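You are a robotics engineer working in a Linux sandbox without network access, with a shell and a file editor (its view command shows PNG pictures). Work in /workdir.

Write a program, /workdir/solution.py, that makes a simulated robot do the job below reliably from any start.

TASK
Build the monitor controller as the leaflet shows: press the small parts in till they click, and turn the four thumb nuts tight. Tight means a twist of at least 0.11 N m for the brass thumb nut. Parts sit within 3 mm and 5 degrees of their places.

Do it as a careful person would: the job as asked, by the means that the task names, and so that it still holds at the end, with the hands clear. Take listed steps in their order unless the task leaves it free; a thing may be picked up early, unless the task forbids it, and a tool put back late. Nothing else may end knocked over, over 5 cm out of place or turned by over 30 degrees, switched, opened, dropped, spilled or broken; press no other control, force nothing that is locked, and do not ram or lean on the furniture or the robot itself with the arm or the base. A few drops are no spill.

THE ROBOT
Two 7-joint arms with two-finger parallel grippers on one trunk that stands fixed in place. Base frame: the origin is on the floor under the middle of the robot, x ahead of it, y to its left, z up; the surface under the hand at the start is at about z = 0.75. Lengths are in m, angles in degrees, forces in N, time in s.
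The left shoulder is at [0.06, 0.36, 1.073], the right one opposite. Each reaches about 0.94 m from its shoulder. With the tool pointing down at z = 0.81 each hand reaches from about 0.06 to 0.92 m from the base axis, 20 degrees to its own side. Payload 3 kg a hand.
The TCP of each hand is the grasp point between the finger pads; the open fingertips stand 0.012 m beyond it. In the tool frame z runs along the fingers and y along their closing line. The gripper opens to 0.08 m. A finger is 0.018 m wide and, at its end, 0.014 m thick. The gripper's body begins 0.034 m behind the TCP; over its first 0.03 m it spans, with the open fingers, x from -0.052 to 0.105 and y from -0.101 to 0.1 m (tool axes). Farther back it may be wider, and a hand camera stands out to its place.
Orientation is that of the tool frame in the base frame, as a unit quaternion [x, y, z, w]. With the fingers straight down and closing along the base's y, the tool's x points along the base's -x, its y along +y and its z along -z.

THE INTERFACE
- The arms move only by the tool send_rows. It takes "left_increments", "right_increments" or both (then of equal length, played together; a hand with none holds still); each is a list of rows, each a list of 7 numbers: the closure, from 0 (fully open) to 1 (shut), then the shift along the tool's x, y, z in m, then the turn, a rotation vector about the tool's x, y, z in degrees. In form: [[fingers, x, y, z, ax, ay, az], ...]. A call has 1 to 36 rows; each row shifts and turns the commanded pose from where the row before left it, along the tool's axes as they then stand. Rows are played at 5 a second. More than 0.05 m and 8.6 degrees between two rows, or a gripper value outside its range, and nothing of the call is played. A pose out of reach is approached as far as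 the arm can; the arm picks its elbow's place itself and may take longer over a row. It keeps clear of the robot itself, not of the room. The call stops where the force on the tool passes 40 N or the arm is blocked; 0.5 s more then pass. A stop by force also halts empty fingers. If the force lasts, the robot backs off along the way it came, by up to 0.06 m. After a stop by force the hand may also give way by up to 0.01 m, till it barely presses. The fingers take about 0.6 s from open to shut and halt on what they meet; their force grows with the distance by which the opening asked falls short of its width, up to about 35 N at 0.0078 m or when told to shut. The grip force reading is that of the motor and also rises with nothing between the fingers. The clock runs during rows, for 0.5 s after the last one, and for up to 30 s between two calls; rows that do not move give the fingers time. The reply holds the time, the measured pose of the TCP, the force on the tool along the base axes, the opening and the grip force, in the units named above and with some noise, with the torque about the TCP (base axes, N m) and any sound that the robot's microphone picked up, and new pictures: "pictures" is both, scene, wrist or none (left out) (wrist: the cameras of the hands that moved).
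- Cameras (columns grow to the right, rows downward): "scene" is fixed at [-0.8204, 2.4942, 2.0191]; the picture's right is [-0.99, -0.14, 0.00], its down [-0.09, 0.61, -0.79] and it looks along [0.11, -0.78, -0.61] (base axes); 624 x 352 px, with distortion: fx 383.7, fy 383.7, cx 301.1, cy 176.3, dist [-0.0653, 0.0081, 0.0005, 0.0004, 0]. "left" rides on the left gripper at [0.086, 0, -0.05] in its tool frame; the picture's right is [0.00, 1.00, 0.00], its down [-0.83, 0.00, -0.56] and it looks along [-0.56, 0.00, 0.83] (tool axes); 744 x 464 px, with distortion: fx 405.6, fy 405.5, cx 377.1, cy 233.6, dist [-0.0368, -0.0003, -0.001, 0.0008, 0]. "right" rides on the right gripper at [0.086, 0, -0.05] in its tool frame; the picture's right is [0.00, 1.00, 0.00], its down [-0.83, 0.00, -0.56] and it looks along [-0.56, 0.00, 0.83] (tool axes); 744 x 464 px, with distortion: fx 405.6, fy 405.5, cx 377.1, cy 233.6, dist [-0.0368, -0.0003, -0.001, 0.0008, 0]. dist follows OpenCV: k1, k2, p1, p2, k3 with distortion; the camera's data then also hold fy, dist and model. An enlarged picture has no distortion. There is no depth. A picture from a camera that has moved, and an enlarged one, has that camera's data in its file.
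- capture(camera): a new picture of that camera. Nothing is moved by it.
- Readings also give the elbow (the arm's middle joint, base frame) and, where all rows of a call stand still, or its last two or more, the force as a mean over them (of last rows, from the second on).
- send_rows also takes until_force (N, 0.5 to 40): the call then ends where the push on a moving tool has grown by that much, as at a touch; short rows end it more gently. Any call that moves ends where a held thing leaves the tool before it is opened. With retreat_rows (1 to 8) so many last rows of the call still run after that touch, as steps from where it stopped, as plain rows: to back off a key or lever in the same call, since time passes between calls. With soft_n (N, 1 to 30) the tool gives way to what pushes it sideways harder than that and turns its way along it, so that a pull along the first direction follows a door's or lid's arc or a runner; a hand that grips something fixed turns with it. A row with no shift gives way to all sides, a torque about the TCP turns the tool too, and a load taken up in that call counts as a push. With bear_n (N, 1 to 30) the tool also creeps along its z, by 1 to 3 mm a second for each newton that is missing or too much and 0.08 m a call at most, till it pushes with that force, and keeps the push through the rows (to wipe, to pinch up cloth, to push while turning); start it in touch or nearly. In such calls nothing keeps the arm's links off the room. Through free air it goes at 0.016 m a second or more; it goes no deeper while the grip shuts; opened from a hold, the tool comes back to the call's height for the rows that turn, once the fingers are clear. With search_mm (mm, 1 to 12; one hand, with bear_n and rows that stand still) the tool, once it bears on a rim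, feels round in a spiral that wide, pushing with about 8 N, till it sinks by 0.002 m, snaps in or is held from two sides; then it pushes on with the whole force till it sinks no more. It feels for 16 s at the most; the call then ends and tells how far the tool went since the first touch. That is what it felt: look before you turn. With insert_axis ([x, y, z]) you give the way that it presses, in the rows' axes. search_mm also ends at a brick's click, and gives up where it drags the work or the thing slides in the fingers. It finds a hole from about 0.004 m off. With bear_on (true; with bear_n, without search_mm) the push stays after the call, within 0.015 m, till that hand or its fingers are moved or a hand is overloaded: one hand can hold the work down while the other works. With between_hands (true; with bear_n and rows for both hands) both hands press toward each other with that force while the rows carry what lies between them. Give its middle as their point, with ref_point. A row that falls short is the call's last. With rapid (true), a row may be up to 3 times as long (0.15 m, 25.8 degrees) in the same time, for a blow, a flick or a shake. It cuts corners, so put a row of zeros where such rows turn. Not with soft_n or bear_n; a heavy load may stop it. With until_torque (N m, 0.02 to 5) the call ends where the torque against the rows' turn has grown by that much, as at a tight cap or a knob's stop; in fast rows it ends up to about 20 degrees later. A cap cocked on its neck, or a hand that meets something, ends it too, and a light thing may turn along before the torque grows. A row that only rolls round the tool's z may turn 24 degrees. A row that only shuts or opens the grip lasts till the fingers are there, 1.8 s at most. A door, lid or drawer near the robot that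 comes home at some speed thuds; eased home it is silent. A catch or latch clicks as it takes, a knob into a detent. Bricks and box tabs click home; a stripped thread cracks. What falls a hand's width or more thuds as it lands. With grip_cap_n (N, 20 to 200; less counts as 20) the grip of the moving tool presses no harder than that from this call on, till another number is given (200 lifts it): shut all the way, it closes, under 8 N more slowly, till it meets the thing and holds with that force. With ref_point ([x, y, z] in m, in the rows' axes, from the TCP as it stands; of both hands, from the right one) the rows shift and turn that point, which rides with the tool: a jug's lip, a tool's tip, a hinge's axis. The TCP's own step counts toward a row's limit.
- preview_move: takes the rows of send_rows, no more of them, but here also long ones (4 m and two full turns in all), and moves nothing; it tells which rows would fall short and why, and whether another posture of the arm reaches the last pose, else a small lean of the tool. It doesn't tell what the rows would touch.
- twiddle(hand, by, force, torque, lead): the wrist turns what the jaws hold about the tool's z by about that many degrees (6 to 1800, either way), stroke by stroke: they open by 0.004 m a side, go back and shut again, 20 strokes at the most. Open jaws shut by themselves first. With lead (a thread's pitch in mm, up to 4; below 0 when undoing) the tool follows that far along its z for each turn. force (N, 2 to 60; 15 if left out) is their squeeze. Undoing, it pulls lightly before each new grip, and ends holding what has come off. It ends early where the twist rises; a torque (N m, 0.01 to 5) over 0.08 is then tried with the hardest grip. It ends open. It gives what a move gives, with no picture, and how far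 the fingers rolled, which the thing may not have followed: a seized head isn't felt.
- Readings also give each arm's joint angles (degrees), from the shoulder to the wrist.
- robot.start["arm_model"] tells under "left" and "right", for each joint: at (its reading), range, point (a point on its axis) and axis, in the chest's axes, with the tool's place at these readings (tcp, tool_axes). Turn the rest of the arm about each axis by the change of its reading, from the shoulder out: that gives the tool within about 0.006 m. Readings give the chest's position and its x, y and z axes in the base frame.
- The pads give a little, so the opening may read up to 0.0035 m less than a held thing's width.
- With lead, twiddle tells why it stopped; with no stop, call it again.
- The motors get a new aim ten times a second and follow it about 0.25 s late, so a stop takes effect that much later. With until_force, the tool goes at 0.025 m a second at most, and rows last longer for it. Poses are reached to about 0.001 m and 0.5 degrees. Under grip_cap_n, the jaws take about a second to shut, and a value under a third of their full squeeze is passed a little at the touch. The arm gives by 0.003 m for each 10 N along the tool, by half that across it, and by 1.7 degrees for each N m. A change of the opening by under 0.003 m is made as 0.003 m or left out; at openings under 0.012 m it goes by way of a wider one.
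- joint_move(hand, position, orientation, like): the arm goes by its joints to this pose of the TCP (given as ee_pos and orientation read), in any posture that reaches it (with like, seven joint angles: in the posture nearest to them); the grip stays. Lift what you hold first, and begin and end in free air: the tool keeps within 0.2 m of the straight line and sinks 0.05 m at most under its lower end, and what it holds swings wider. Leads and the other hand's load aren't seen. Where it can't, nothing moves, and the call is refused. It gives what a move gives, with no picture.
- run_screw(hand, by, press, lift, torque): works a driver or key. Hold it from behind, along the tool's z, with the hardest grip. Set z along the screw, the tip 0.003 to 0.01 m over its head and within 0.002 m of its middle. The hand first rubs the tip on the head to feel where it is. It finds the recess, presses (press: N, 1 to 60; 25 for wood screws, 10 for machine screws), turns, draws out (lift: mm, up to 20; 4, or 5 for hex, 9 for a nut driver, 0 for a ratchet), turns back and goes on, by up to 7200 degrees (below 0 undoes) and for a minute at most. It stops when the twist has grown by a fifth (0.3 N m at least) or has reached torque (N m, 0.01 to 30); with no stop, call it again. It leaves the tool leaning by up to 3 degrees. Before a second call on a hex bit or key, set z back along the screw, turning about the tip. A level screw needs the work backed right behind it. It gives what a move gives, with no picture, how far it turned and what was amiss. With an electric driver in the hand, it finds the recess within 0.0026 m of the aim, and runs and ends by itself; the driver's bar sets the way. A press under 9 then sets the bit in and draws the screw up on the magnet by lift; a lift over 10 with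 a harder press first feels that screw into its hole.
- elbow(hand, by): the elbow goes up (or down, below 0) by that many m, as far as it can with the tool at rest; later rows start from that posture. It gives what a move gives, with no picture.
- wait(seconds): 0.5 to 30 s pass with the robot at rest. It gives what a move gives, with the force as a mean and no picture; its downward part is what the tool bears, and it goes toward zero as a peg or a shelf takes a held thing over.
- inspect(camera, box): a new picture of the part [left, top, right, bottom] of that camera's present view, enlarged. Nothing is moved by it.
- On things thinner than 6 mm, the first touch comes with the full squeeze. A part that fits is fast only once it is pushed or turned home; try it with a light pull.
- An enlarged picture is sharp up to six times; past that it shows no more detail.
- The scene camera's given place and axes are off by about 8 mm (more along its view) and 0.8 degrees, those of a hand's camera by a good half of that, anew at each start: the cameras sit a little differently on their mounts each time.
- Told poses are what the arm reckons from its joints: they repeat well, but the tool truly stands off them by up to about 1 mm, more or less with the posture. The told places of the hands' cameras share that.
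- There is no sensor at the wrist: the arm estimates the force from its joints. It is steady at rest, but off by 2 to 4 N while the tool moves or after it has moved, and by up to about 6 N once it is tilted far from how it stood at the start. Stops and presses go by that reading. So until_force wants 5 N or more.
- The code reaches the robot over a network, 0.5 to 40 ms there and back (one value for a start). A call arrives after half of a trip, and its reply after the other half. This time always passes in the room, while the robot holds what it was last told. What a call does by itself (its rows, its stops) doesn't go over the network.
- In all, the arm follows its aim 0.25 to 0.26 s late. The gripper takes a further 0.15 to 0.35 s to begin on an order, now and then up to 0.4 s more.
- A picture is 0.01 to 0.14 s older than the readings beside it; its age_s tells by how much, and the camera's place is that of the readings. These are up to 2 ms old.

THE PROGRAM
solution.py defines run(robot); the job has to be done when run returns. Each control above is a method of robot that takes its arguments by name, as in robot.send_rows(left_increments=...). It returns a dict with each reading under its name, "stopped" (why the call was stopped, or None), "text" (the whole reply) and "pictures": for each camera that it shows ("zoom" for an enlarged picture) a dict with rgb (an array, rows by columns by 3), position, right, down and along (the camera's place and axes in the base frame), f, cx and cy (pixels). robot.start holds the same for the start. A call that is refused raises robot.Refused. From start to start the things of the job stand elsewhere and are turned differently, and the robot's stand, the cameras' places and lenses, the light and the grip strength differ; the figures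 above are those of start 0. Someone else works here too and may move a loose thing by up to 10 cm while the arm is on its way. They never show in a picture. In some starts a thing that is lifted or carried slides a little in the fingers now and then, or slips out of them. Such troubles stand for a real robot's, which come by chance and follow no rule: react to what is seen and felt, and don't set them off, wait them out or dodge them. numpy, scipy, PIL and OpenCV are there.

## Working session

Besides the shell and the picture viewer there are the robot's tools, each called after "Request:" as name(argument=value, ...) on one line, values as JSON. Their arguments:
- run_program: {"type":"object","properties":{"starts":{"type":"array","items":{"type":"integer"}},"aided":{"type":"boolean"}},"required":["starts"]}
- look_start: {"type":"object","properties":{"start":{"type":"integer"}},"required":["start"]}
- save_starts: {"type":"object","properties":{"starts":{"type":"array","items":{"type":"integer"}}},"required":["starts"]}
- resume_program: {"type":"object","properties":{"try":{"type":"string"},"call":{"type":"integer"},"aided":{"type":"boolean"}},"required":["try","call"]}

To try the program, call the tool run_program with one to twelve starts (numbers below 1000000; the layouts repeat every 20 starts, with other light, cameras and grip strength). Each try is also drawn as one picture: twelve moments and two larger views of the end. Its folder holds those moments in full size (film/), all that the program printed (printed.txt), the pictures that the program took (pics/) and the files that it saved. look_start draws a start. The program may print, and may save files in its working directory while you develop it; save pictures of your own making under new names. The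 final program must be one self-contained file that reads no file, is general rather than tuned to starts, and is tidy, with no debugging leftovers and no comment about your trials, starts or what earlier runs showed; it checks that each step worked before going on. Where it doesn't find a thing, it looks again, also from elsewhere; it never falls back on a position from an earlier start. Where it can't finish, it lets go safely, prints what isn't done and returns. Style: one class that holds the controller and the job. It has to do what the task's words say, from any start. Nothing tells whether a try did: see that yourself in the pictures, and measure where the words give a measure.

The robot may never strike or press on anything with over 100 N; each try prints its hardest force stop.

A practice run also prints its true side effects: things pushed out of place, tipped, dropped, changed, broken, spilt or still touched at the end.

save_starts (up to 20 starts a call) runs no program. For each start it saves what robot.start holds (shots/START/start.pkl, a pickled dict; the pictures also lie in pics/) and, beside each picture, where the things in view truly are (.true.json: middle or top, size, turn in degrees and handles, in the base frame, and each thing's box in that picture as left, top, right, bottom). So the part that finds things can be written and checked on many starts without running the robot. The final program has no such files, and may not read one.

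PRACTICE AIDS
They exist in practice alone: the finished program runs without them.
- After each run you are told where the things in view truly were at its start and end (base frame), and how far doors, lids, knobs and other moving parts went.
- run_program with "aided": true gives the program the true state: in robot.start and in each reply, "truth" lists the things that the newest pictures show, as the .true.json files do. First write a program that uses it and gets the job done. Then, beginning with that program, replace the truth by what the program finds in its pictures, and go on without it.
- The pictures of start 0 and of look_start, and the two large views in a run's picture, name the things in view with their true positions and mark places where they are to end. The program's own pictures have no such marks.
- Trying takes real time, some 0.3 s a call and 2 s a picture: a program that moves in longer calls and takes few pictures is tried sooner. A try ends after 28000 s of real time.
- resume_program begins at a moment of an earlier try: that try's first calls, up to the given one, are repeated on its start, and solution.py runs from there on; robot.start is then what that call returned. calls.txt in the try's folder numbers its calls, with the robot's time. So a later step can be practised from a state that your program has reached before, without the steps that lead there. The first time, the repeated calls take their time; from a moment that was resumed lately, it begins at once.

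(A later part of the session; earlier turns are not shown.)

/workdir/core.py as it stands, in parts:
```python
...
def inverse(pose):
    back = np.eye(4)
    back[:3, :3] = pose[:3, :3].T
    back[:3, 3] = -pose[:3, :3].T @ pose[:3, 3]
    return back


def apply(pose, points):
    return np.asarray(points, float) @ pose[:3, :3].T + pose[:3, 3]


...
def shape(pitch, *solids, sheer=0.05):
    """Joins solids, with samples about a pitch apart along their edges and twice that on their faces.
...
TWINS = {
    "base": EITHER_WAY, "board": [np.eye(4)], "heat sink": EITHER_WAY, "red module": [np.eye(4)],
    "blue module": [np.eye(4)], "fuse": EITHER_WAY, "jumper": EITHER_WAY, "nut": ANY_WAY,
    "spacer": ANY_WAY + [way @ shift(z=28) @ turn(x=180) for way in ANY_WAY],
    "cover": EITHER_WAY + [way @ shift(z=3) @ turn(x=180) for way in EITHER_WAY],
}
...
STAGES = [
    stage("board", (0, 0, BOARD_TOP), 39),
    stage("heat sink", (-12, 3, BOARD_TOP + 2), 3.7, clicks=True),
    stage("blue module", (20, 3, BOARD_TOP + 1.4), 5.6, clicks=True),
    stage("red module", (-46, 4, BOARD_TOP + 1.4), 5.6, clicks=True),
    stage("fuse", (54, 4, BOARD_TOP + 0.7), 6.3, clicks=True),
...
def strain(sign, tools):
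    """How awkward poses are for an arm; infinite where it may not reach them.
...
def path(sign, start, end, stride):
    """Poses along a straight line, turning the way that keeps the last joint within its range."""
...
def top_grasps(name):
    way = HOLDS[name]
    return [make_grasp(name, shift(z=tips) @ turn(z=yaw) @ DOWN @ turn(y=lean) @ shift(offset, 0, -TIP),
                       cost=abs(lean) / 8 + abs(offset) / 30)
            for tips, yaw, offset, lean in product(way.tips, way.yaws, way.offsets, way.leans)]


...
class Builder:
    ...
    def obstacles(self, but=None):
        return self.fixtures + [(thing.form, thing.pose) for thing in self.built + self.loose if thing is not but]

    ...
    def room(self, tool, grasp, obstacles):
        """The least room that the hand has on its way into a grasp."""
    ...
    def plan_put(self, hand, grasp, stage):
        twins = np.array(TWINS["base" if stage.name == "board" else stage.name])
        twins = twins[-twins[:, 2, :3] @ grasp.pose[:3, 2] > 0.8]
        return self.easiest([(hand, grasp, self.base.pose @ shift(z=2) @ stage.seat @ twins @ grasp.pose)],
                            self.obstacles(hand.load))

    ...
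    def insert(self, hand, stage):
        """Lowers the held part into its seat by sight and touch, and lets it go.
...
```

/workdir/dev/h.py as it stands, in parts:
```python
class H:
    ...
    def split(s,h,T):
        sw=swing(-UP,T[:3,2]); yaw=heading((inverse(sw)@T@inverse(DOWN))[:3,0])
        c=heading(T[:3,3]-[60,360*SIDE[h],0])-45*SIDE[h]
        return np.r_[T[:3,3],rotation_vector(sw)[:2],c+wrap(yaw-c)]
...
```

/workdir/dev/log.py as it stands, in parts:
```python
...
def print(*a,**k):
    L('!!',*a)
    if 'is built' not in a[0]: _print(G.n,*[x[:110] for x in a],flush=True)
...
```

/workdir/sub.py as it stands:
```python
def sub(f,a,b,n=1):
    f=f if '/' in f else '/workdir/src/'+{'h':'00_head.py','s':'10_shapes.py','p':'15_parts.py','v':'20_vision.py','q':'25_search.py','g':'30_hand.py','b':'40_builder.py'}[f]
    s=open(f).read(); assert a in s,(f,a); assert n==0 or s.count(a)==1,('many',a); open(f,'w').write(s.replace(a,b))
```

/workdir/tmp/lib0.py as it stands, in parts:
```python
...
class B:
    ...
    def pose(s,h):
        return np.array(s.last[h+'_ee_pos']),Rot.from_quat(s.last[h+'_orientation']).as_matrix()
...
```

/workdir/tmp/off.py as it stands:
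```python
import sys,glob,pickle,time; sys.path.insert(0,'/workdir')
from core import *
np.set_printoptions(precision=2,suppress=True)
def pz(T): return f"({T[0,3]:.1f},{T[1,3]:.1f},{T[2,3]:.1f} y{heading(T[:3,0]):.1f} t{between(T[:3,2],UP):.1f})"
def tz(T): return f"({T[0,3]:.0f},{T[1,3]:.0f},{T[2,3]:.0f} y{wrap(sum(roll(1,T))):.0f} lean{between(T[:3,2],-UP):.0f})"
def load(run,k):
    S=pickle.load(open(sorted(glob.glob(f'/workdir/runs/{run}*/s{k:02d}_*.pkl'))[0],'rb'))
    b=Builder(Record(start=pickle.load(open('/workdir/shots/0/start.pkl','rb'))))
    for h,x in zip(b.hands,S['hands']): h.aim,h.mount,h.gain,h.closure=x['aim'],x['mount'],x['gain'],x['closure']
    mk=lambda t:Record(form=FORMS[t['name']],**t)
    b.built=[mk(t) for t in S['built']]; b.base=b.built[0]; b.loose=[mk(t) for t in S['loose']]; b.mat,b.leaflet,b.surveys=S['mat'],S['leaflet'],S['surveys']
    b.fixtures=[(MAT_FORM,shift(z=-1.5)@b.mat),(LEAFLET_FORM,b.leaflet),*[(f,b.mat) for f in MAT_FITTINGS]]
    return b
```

```bash
cd /workdir/tmp && cat > d.py <<'EOF'
from off import *
import re
def why(b,th,stage,grasps):
    poses=th.pose@np.array(TWINS[th.name]); out=[]
    obs=b.obstacles(th); names=['mat','leaflet','bars','holders','pins','pins2']+[t.name for t in b.built+b.loose if t is not th]
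    for g in grasps:
        for T in poses@g.approach:
            c=[round(float(strain(h.sign,T)),1) for h in b.hands]
            if min(c)==np.inf: continue
            rooms=[(round(b.room(T,g,[o]),1),n) for o,n in zip(obs,names)]
            out.append((min(rooms),c,tz(T),g.pose[:3,3].round(1).tolist(),g.touch,sorted(rooms)[1],[round(float(b.plan_put(h,g,stage).cost),1) for h in b.hands] if stage else ''))
    for o in sorted(out,key=lambda o:-o[0][0])[:6]: print(o)
if __name__=='__main__':
    run,k,name=sys.argv[1],int(sys.argv[2]),sys.argv[3]
    b=load(run,k,*map(int,sys.argv[4:5])); th=[t for t in b.loose if t.name==name][0]
    print(pz(th.pose),'in mat',apply(inverse(b.mat),apply(th.pose,th.form.middle)),'up',th.pose[:3,2])
    why(b,th,STAGES[k-1],top_grasps(name))
EOF
python3 - <<'EOF'
import sys; sys.path.insert(0,'/workdir')
from sub import sub
sub('tmp/off.py',"def load(run,k):","def load(run,k,n=0):")
sub('tmp/off.py',"sorted(glob.glob(f'/workdir/runs/{run}*/s{k:02d}_*.pkl'))[0]","sorted(glob.glob(f'/workdir/runs/{run}/s{k:02d}_*.pkl'),key=lambda f:int(f.split('_')[-1][:-4]))[n]")
EOF
python3 d.py 045_start0 1 board; python3 d.py 045_start3 1 board; python3 d.py 045_start8 1 board -1; cd ..; python3 tmp/mont.py 2>&1 | head -3; cat tmp/mont.py; ls runs/045_start0/*study* runs/045_start3/*study* runs/045_start8/*study* | head -20
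```

```text
(428.1,183.1,764.4 y175.2 t10.9) in mat [-123.98  193.79   12.67] up [-0.    0.19  0.98]
((np.float64(-2.0), 'mat'), [3.9, inf], '(458,182,774 y175 lean11)', [-30.0, -0.0, 9.1], np.int64(12), (np.float64(5.0), 'bars'), [3.5, 3.5])
((np.float64(-2.0), 'mat'), [0.9, inf], '(458,182,774 y-5 lean11)', [-30.0, -0.0, 9.1], np.int64(12), (np.float64(5.0), 'bars'), [3.5, 3.5])
((np.float64(-2.2), 'mat'), [4.4, inf], '(446,183,774 y175 lean11)', [-18.0, -0.0, 9.1], np.int64(12), (np.float64(4.8), 'bars'), [3.1, 3.1])
((np.float64(-2.2), 'mat'), [1.1, inf], '(446,183,774 y-5 lean11)', [-18.0, -0.0, 9.1], np.int64(12), (np.float64(4.8), 'bars'), [3.1, 3.1])
((np.float64(-2.4), 'mat'), [1.3, inf], '(436,184,773 y-5 lean11)', [-8.0, -0.0, 9.1], np.int64(12), (np.float64(4.6), 'bars'), [2.8, 2.8])
((np.float64(-2.5), 'mat'), [1.4, inf], '(428,185,773 y-5 lean11)', [0.0, -0.0, 9.1], np.int64(12), (np.float64(4.5), 'bars'), [2.5, 2.5])
(535.2,331.0,764.9 y-17.1 t13.6) in mat [-105.25  240.29   13.13] up [-0.07 -0.22  0.97]
((np.float64(-3.1), 'mat'), [0.5, inf], '(552,324,773 y-17 lean14)', [18.0, 0.0, 8.2], np.int64(12), (np.float64(2.2), 'bars'), [3.1, 4.3])
((np.float64(-3.1), 'mat'), [0.4, inf], '(563,320,773 y-17 lean14)', [30.0, 0.0, 8.2], np.int64(12), (np.float64(0.5), 'bars'), [3.5, 4.9])
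((np.float64(-3.1), 'mat'), [2.8, inf], '(552,324,773 y163 lean14)', [18.0, -0.0, 8.2], np.int64(12), (np.float64(2.2), 'bars'), [3.1, 3.8])
((np.float64(-3.1), 'mat'), [2.7, inf], '(563,320,773 y163 lean14)', [30.0, -0.0, 8.2], np.int64(12), (np.float64(0.5), 'bars'), [3.5, 4.0])
((np.float64(-3.2), 'mat'), [0.6, inf], '(535,329,773 y-17 lean14)', [-0.0, -0.0, 8.2], np.int64(12), (np.float64(2.2), 'bars'), [2.5, 3.4])
((np.float64(-3.2), 'mat'), [0.6, inf], '(542,327,773 y-17 lean14)', [8.0, -0.0, 8.2], np.int64(12), (np.float64(2.2), 'bars'), [2.8, 3.8])
Traceback (most recent call last):
  File "/workdir/tmp/mont.py", line 13, in <module>
    mont(sys.argv[4:],sys.argv[1],int(sys.argv[2]),float(sys.argv[3]))
import sys,cv2,numpy as np
def mont(files,out,cols=2,scale=1.0,rot=False):
    ims=[cv2.imread(f) if isinstance(f,str) else f for f in files]
    if rot: ims=[cv2.rotate(i,cv2.ROTATE_180) for i in ims]
    ims=[cv2.resize(i,None,fx=scale,fy=scale,interpolation=cv2.INTER_AREA if scale<1 else cv2.INTER_CUBIC) for i in ims]
    h=max(i.shape[0] for i in ims);w=max(i.shape[1] for i in ims)
    rows=(len(ims)+cols-1)//cols
    M=np.zeros((rows*h,cols*w,3),np.uint8)
    for k,i in enumerate(ims):
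        M[k//cols*h:k//cols*h+i.shape[0],k%cols*w:k%cols*w+i.shape[1]]=i
    cv2.imwrite(out,M)
if __name__=='__main__':
    mont(sys.argv[4:],sys.argv[1],int(sys.argv[2]),float(sys.argv[3]))
runs/045_start0/o0048_study_board.jpg
runs/045_start0/o0090_study_board.jpg
runs/045_start0/o0134_study_board.jpg
runs/045_start0/o0180_study_board.jpg
runs/045_start0/o0220_study_board.jpg
runs/045_start0/o0261_study_board.jpg
runs/045_start0/o0305_study_board.jpg
runs/045_start0/o0350_study_board.jpg
runs/045_start3/o0047_study_board.jpg
runs/045_start8/o0048_study_board.jpg
runs/045_start8/o0199_study_board.jpg
runs/045_start8/o0257_study_board.jpg
runs/045_start8/o0298_study_board.jpg
runs/045_start8/o0343_study_board.jpg
runs/045_start8/o0388_study_board.jpgTraceback (most recent call last):
  File "<stdin>", line 3, in <module>
  File "/workdir/sub.py", line 3, in sub
    s=open(f).read(); assert a in s,(f,a); assert n==0 or s.count(a)==1,('many',a); open(f,'w').write(s.replace(a,b))
      ~~~~^^^
FileNotFoundError: [Errno 2] No such file or directory: 'tmp/off.py'
Traceback (most recent call last):
  File "/workdir/tmp/d.py", line 15, in <module>
    b=load(run,k,*map(int,sys.argv[4:5])); th=[t for t in b.loose if t.name==name][0]
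TypeError: load() takes 2 positional arguments but 3 were given
```

```bash
cd /workdir && python3 - <<'EOF'
from sub import sub
sub('tmp/off.py',"def load(run,k):","def load(run,k,n=0):")
sub('tmp/off.py',"sorted(glob.glob(f'/workdir/runs/{run}*/s{k:02d}_*.pkl'))[0]","sorted(glob.glob(f'/workdir/runs/{run}/s{k:02d}_*.pkl'),key=lambda f:int(f.split('_')[-1][:-4]))[n]")
EOF
cd tmp; python3 d.py 045_start8 1 board -1 | sed 's/np.float64//g;s/np.int64//g'; cd ..; for s in 1 2; do awk '/===== cover/{p=1} p' runs/045_start$s/log.txt | sed 's/stock.*\(cover\[[^]]*\]\).*/stock \1/' | cut -c1-200 | head -34; echo; done
```

```text
(507.0,-3.3,766.3 y70.0 t15.9) in mat [ 6.35  2.65 14.51] up [-0.26  0.09  0.96]
(((-3.0), 'mat'), [inf, 0.5], '(502,-10,773 y70 lean16)', [-8.0, -0.0, 7.2], (12), ((0.2), 'spacer'), [inf, 2.8])
(((-3.0), 'mat'), [inf, 0.6], '(499,-20,773 y70 lean16)', [-18.0, -0.0, 7.2], (12), ((0.2), 'spacer'), [inf, 3.1])
(((-3.0), 'mat'), [inf, 0.8], '(495,-31,773 y70 lean16)', [-30.0, -0.0, 7.2], (12), ((0.8), 'bars'), [inf, 3.5])
(((-3.0), 'mat'), [0.6, inf], '(502,-10,773 y-110 lean16)', [-8.0, -0.0, 7.2], (12), ((0.2), 'spacer'), [2.8, inf])
(((-3.0), 'mat'), [0.6, inf], '(499,-20,773 y-110 lean16)', [-18.0, -0.0, 7.2], (12), ((0.2), 'spacer'), [3.2, inf])
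(((-3.0), 'mat'), [0.5, inf], '(495,-31,773 y-110 lean16)', [-30.0, -0.0, 7.2], (12), ((0.8), 'bars'), [3.8, inf])
 726 ===== cover 11 sim 1111.5 real 1638
 734 study cover 0.27 (420.3,414.3,758.5 y90.7 t2.2) moved [0.1, -0.0, 0.1] [0.0, 0.0, -0.0] truth[245.6, -154.3, 7.0] y-90.0 t0
 734 !! Trouble with the cover: the cover isn't where it was seen
 762 stock cover[418, -237, 793]
 762 ===== cover 11 sim 1152.9 real 1692
 768 study cover 0.22 (418.0,-237.4,791.6 y91.1 t8.7) moved [0.0, -0.0, 0.0] [-0.0, -0.0, 0.0] truth[248.0, 497.6, -26.1] y-90.0 t0
 768 !! Trouble with the cover: the cover isn't where it was seen
 794 stock cover[792, 610, 776]
 794 ===== cover 11 sim 1211.7 real 1750
 804 study cover 0.16 (792.2,609.7,774.4 y-4.0 t5.9) moved [-0.0, -0.0, 0.0] [0.0, -0.0, 0.0] truth[-126.1, -349.6, -8.9] y-90.0 t0
 804 !! Trouble with the cover: the cover isn't where it was seen
 830 stock cover[765, 631, 759]
 830 ===== cover 11 sim 1278.3 real 1811
 839 study cover 0.34 (766.2,632.1,758.7 y0.4 t1.2) moved [0.2, -0.0, 0.1] [-0.0, 0.0, 0.0] truth[-100.2, -372.1, 6.8] y-90.0 t0
 839 !! Trouble with the cover: the cover isn't where it was seen
 865 stock cover[821, -33, 766]
 865 ===== cover 11 sim 1343.1 real 1871
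 871 study cover 0.46 (823.1,-32.8,762.8 y91.2 t17.3) moved [0.1, 0.0, -0.2] [0.0, -0.0, 0.0] truth[-157.5, 292.8, 2.8] y-90.0 t0
 871 !! Trouble with the cover: there is no way to grasp the cover
 897 stock cover[582, 600, 759]
 897 ===== cover 11 sim 1402.0 real 1931
 906 study cover 0.26 (581.8,598.7,758.1 y21.4 t0.1) moved [-0.0, -0.1, 0.0] [0.0, -0.0, -0.0] truth[84.2, -338.7, 7.4] y-90.0 t0
 906 !! Trouble with the cover: the cover isn't where it was seen
 932 stock cover[825, -49, 763]
 932 ===== cover 11 sim 1467.2 real 1994
 939 study cover 0.54 (824.7,-48.5,761.7 y87.6 t18.6) moved [-0.0, 0.0, 0.0] [-0.0, 0.0, -0.0] truth[-159.2, 308.5, 3.9] y-90.0 t0
 939 !! Trouble with the cover: there is no way to grasp the cover
 966 stock cover[811, -36, 778]
 966 ===== cover 11 sim 1532.6 real 2063
 977 study cover 0.33 (809.3,-36.4,776.0 y88.7 t23.1) moved [-0.1, 0.0, -0.0] [0.1, 0.0, -0.0] truth[-143.9, 296.3, -10.4] y-90.0 t0
 977 !! Trouble with the cover: the cover isn't where it was seen
 983 !! Not built in: cover, nut, nut, nut, nut
 983 END built 10 of 15 sim 1587.0 real 2094

 587 ===== cover 11 sim 832.5 real 1190
 594 study cover 0.45 (666.4,209.8,764.6 y90.3 t0.8) moved [0.0, -0.0, -0.0] [0.0, 0.0, 0.0] truth[-0.4, 0.2, 0.9] y-90.0 t0
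 594 take cover left (667,210,776 y-90 lean1) cost 2.2 touch 36 room 8
 600 take cover 0.45 (665.8,209.6,764.6 y90.2 t0.8) moved [-0.6, -0.2, -0.0] [-0.1, -0.0, -0.1] truth[0.2, 0.4, 0.9] y-90.0 t0
 603   held 57.1 of 58.0 miss [0.1, 0.0, 0.2]
 605 sight_load cover 0.45 (665.7,209.4,789.5 y-90.0 t0.8) moved [-0.1, 0.1, 0.3] [-0.1, -0.2, -0.2] truth[0.2, 0.6, 1.0] y-90.0 t0
 605 insert left width 57.1
 609 sight_load cover 0.47 (621.5,60.2,844.5 y-142.7 t0.7) moved [0.1, 0.0, 0.1] [-0.0, 0.1, 0.0] truth[0.5, 0.8, 1.0] y-143.0 t1
 610 sight_work base 0.34 (660.8,6.7,755.7 y37.0 t0.8) moved [0.1, -0.3, 0.0] [-0.0, 0.0, -0.0] truth[0.6, 0.1, 1.3] y-143.0 t0
 610 sight_work base 0.31 (661.8,7.6,755.7 y36.9 t0.8) moved [1.2, 0.6, 0.0] [-0.0, 0.0, -0.1] truth[-0.5, -0.7, 1.3] y-143.0 t0
 613 sight_load cover 0.48 (661.8,8.6,819.0 y-143.1 t0.7) moved [-0.0, -0.0, 0.0] [0.0, -0.0, -0.0] truth[0.2, 0.4, 0.5] y-143.0 t1
 614 sight_work base 0.25 (661.5,7.5,755.7 y37.2 t0.8) moved [-0.4, -0.1, 0.0] [-0.0, -0.0, 0.3] truth[-0.1, -0.6, 1.3] y-143.0 t0
 614 sight_work base 0.27 (660.8,7.0,755.7 y37.2 t0.8) moved [-1.0, -0.6, 0.0] [0.0, 0.0, 0.4] truth[0.5, -0.1, 1.3] y-143.0 t0
 614 !! Trouble with the cover: the base has moved
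 619 feel set_down touch left [-0.2, -0.5, 1.7] F [-0.8, 0.6, 0.5] 
 621 set down (519,24,797 y-84 lean0)
 648 stock cover[835, -122, 752]
 648 ===== cover 11 sim 905.5 real 1292
 656 study cover 0.49 (836.9,-121.4,749.9 y89.7 t13.5) moved [0.1, 0.1, -0.1] [-0.0, -0.0, -0.0] truth[-319.2, 146.4, 7.7] y-84.0 t0
 656 !! Trouble with the cover: there is no way to grasp the cover
 687 stock cover[744, 579, 759]
 687 ===== cover 11 sim 966.6 real 1371
 700 study cover 0.27 (743.0,580.3,757.4 y0.8 t1.5) moved [-0.0, 0.1, -0.1] [0.0, 0.0, 0.0] truth[-225.0, -555.2, 0.1] y-84.0 t0
 700 !! Trouble with the cover: the cover isn't where it was seen
 730 stock cover[659, 5, 771]
 730 ===== cover 11 sim 1038.2 real 1442
 744 study cover 0.37 (658.0,5.6,771.6 y36.8 t3.6) moved [-0.1, -0.0, 0.3] [-0.1, 0.0, -0.0] truth[-140.0, 19.5, -14.1] y-84.0 t0
 744 !! Trouble with the cover: there is no way to grasp the cover
 775 stock cover[418, -313, 760]
 775 ===== cover 11 sim 1112.2 real 1516
 782 study cover 0.27 (418.7,-313.1,758.1 y90.5 t1.0) moved [0.0, -0.0, 0.0] [-0.0, -0.0, 0.0] truth[99.3, 338.1, -0.6] y-84.0 t0
 782 !! Trouble with the cover: the cover isn't where it was seen
 813 stock cover[419, 381, 759]
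 813 ===== cover 11 sim 1177.6 real 1584
```

```bash
cd /workdir && ls runs/045_start2/ | tr '\n' ' ' | cut -c1-100; ls runs/045_start2/pics | wc -l; ls runs/045_start2/pics | head -4; python3 - <<'EOF'
import cv2,numpy as np
a=cv2.imread('runs/045_start2/o0648_stock0.jpg'); b=cv2.imread('runs/045_start2/o0648_stock4.jpg'); print(a.shape)
w=a.shape[1]//4
cv2.imwrite('tmp/v.png',np.vstack([np.hstack([a[:,2*w:3*w],a[:,3*w:]]),np.hstack([b[:,2*w:3*w],b[:,3*w:]])]))
EOF
```

```text
calls.txt film film.png log.txt o0033_stock0.jpg o0033_stock4.jpg o0043_sight_work_base.jpg o0049_st
438
000_left.json
000_left.png
000_right.json
000_right.png
(462, 2976, 3)
```

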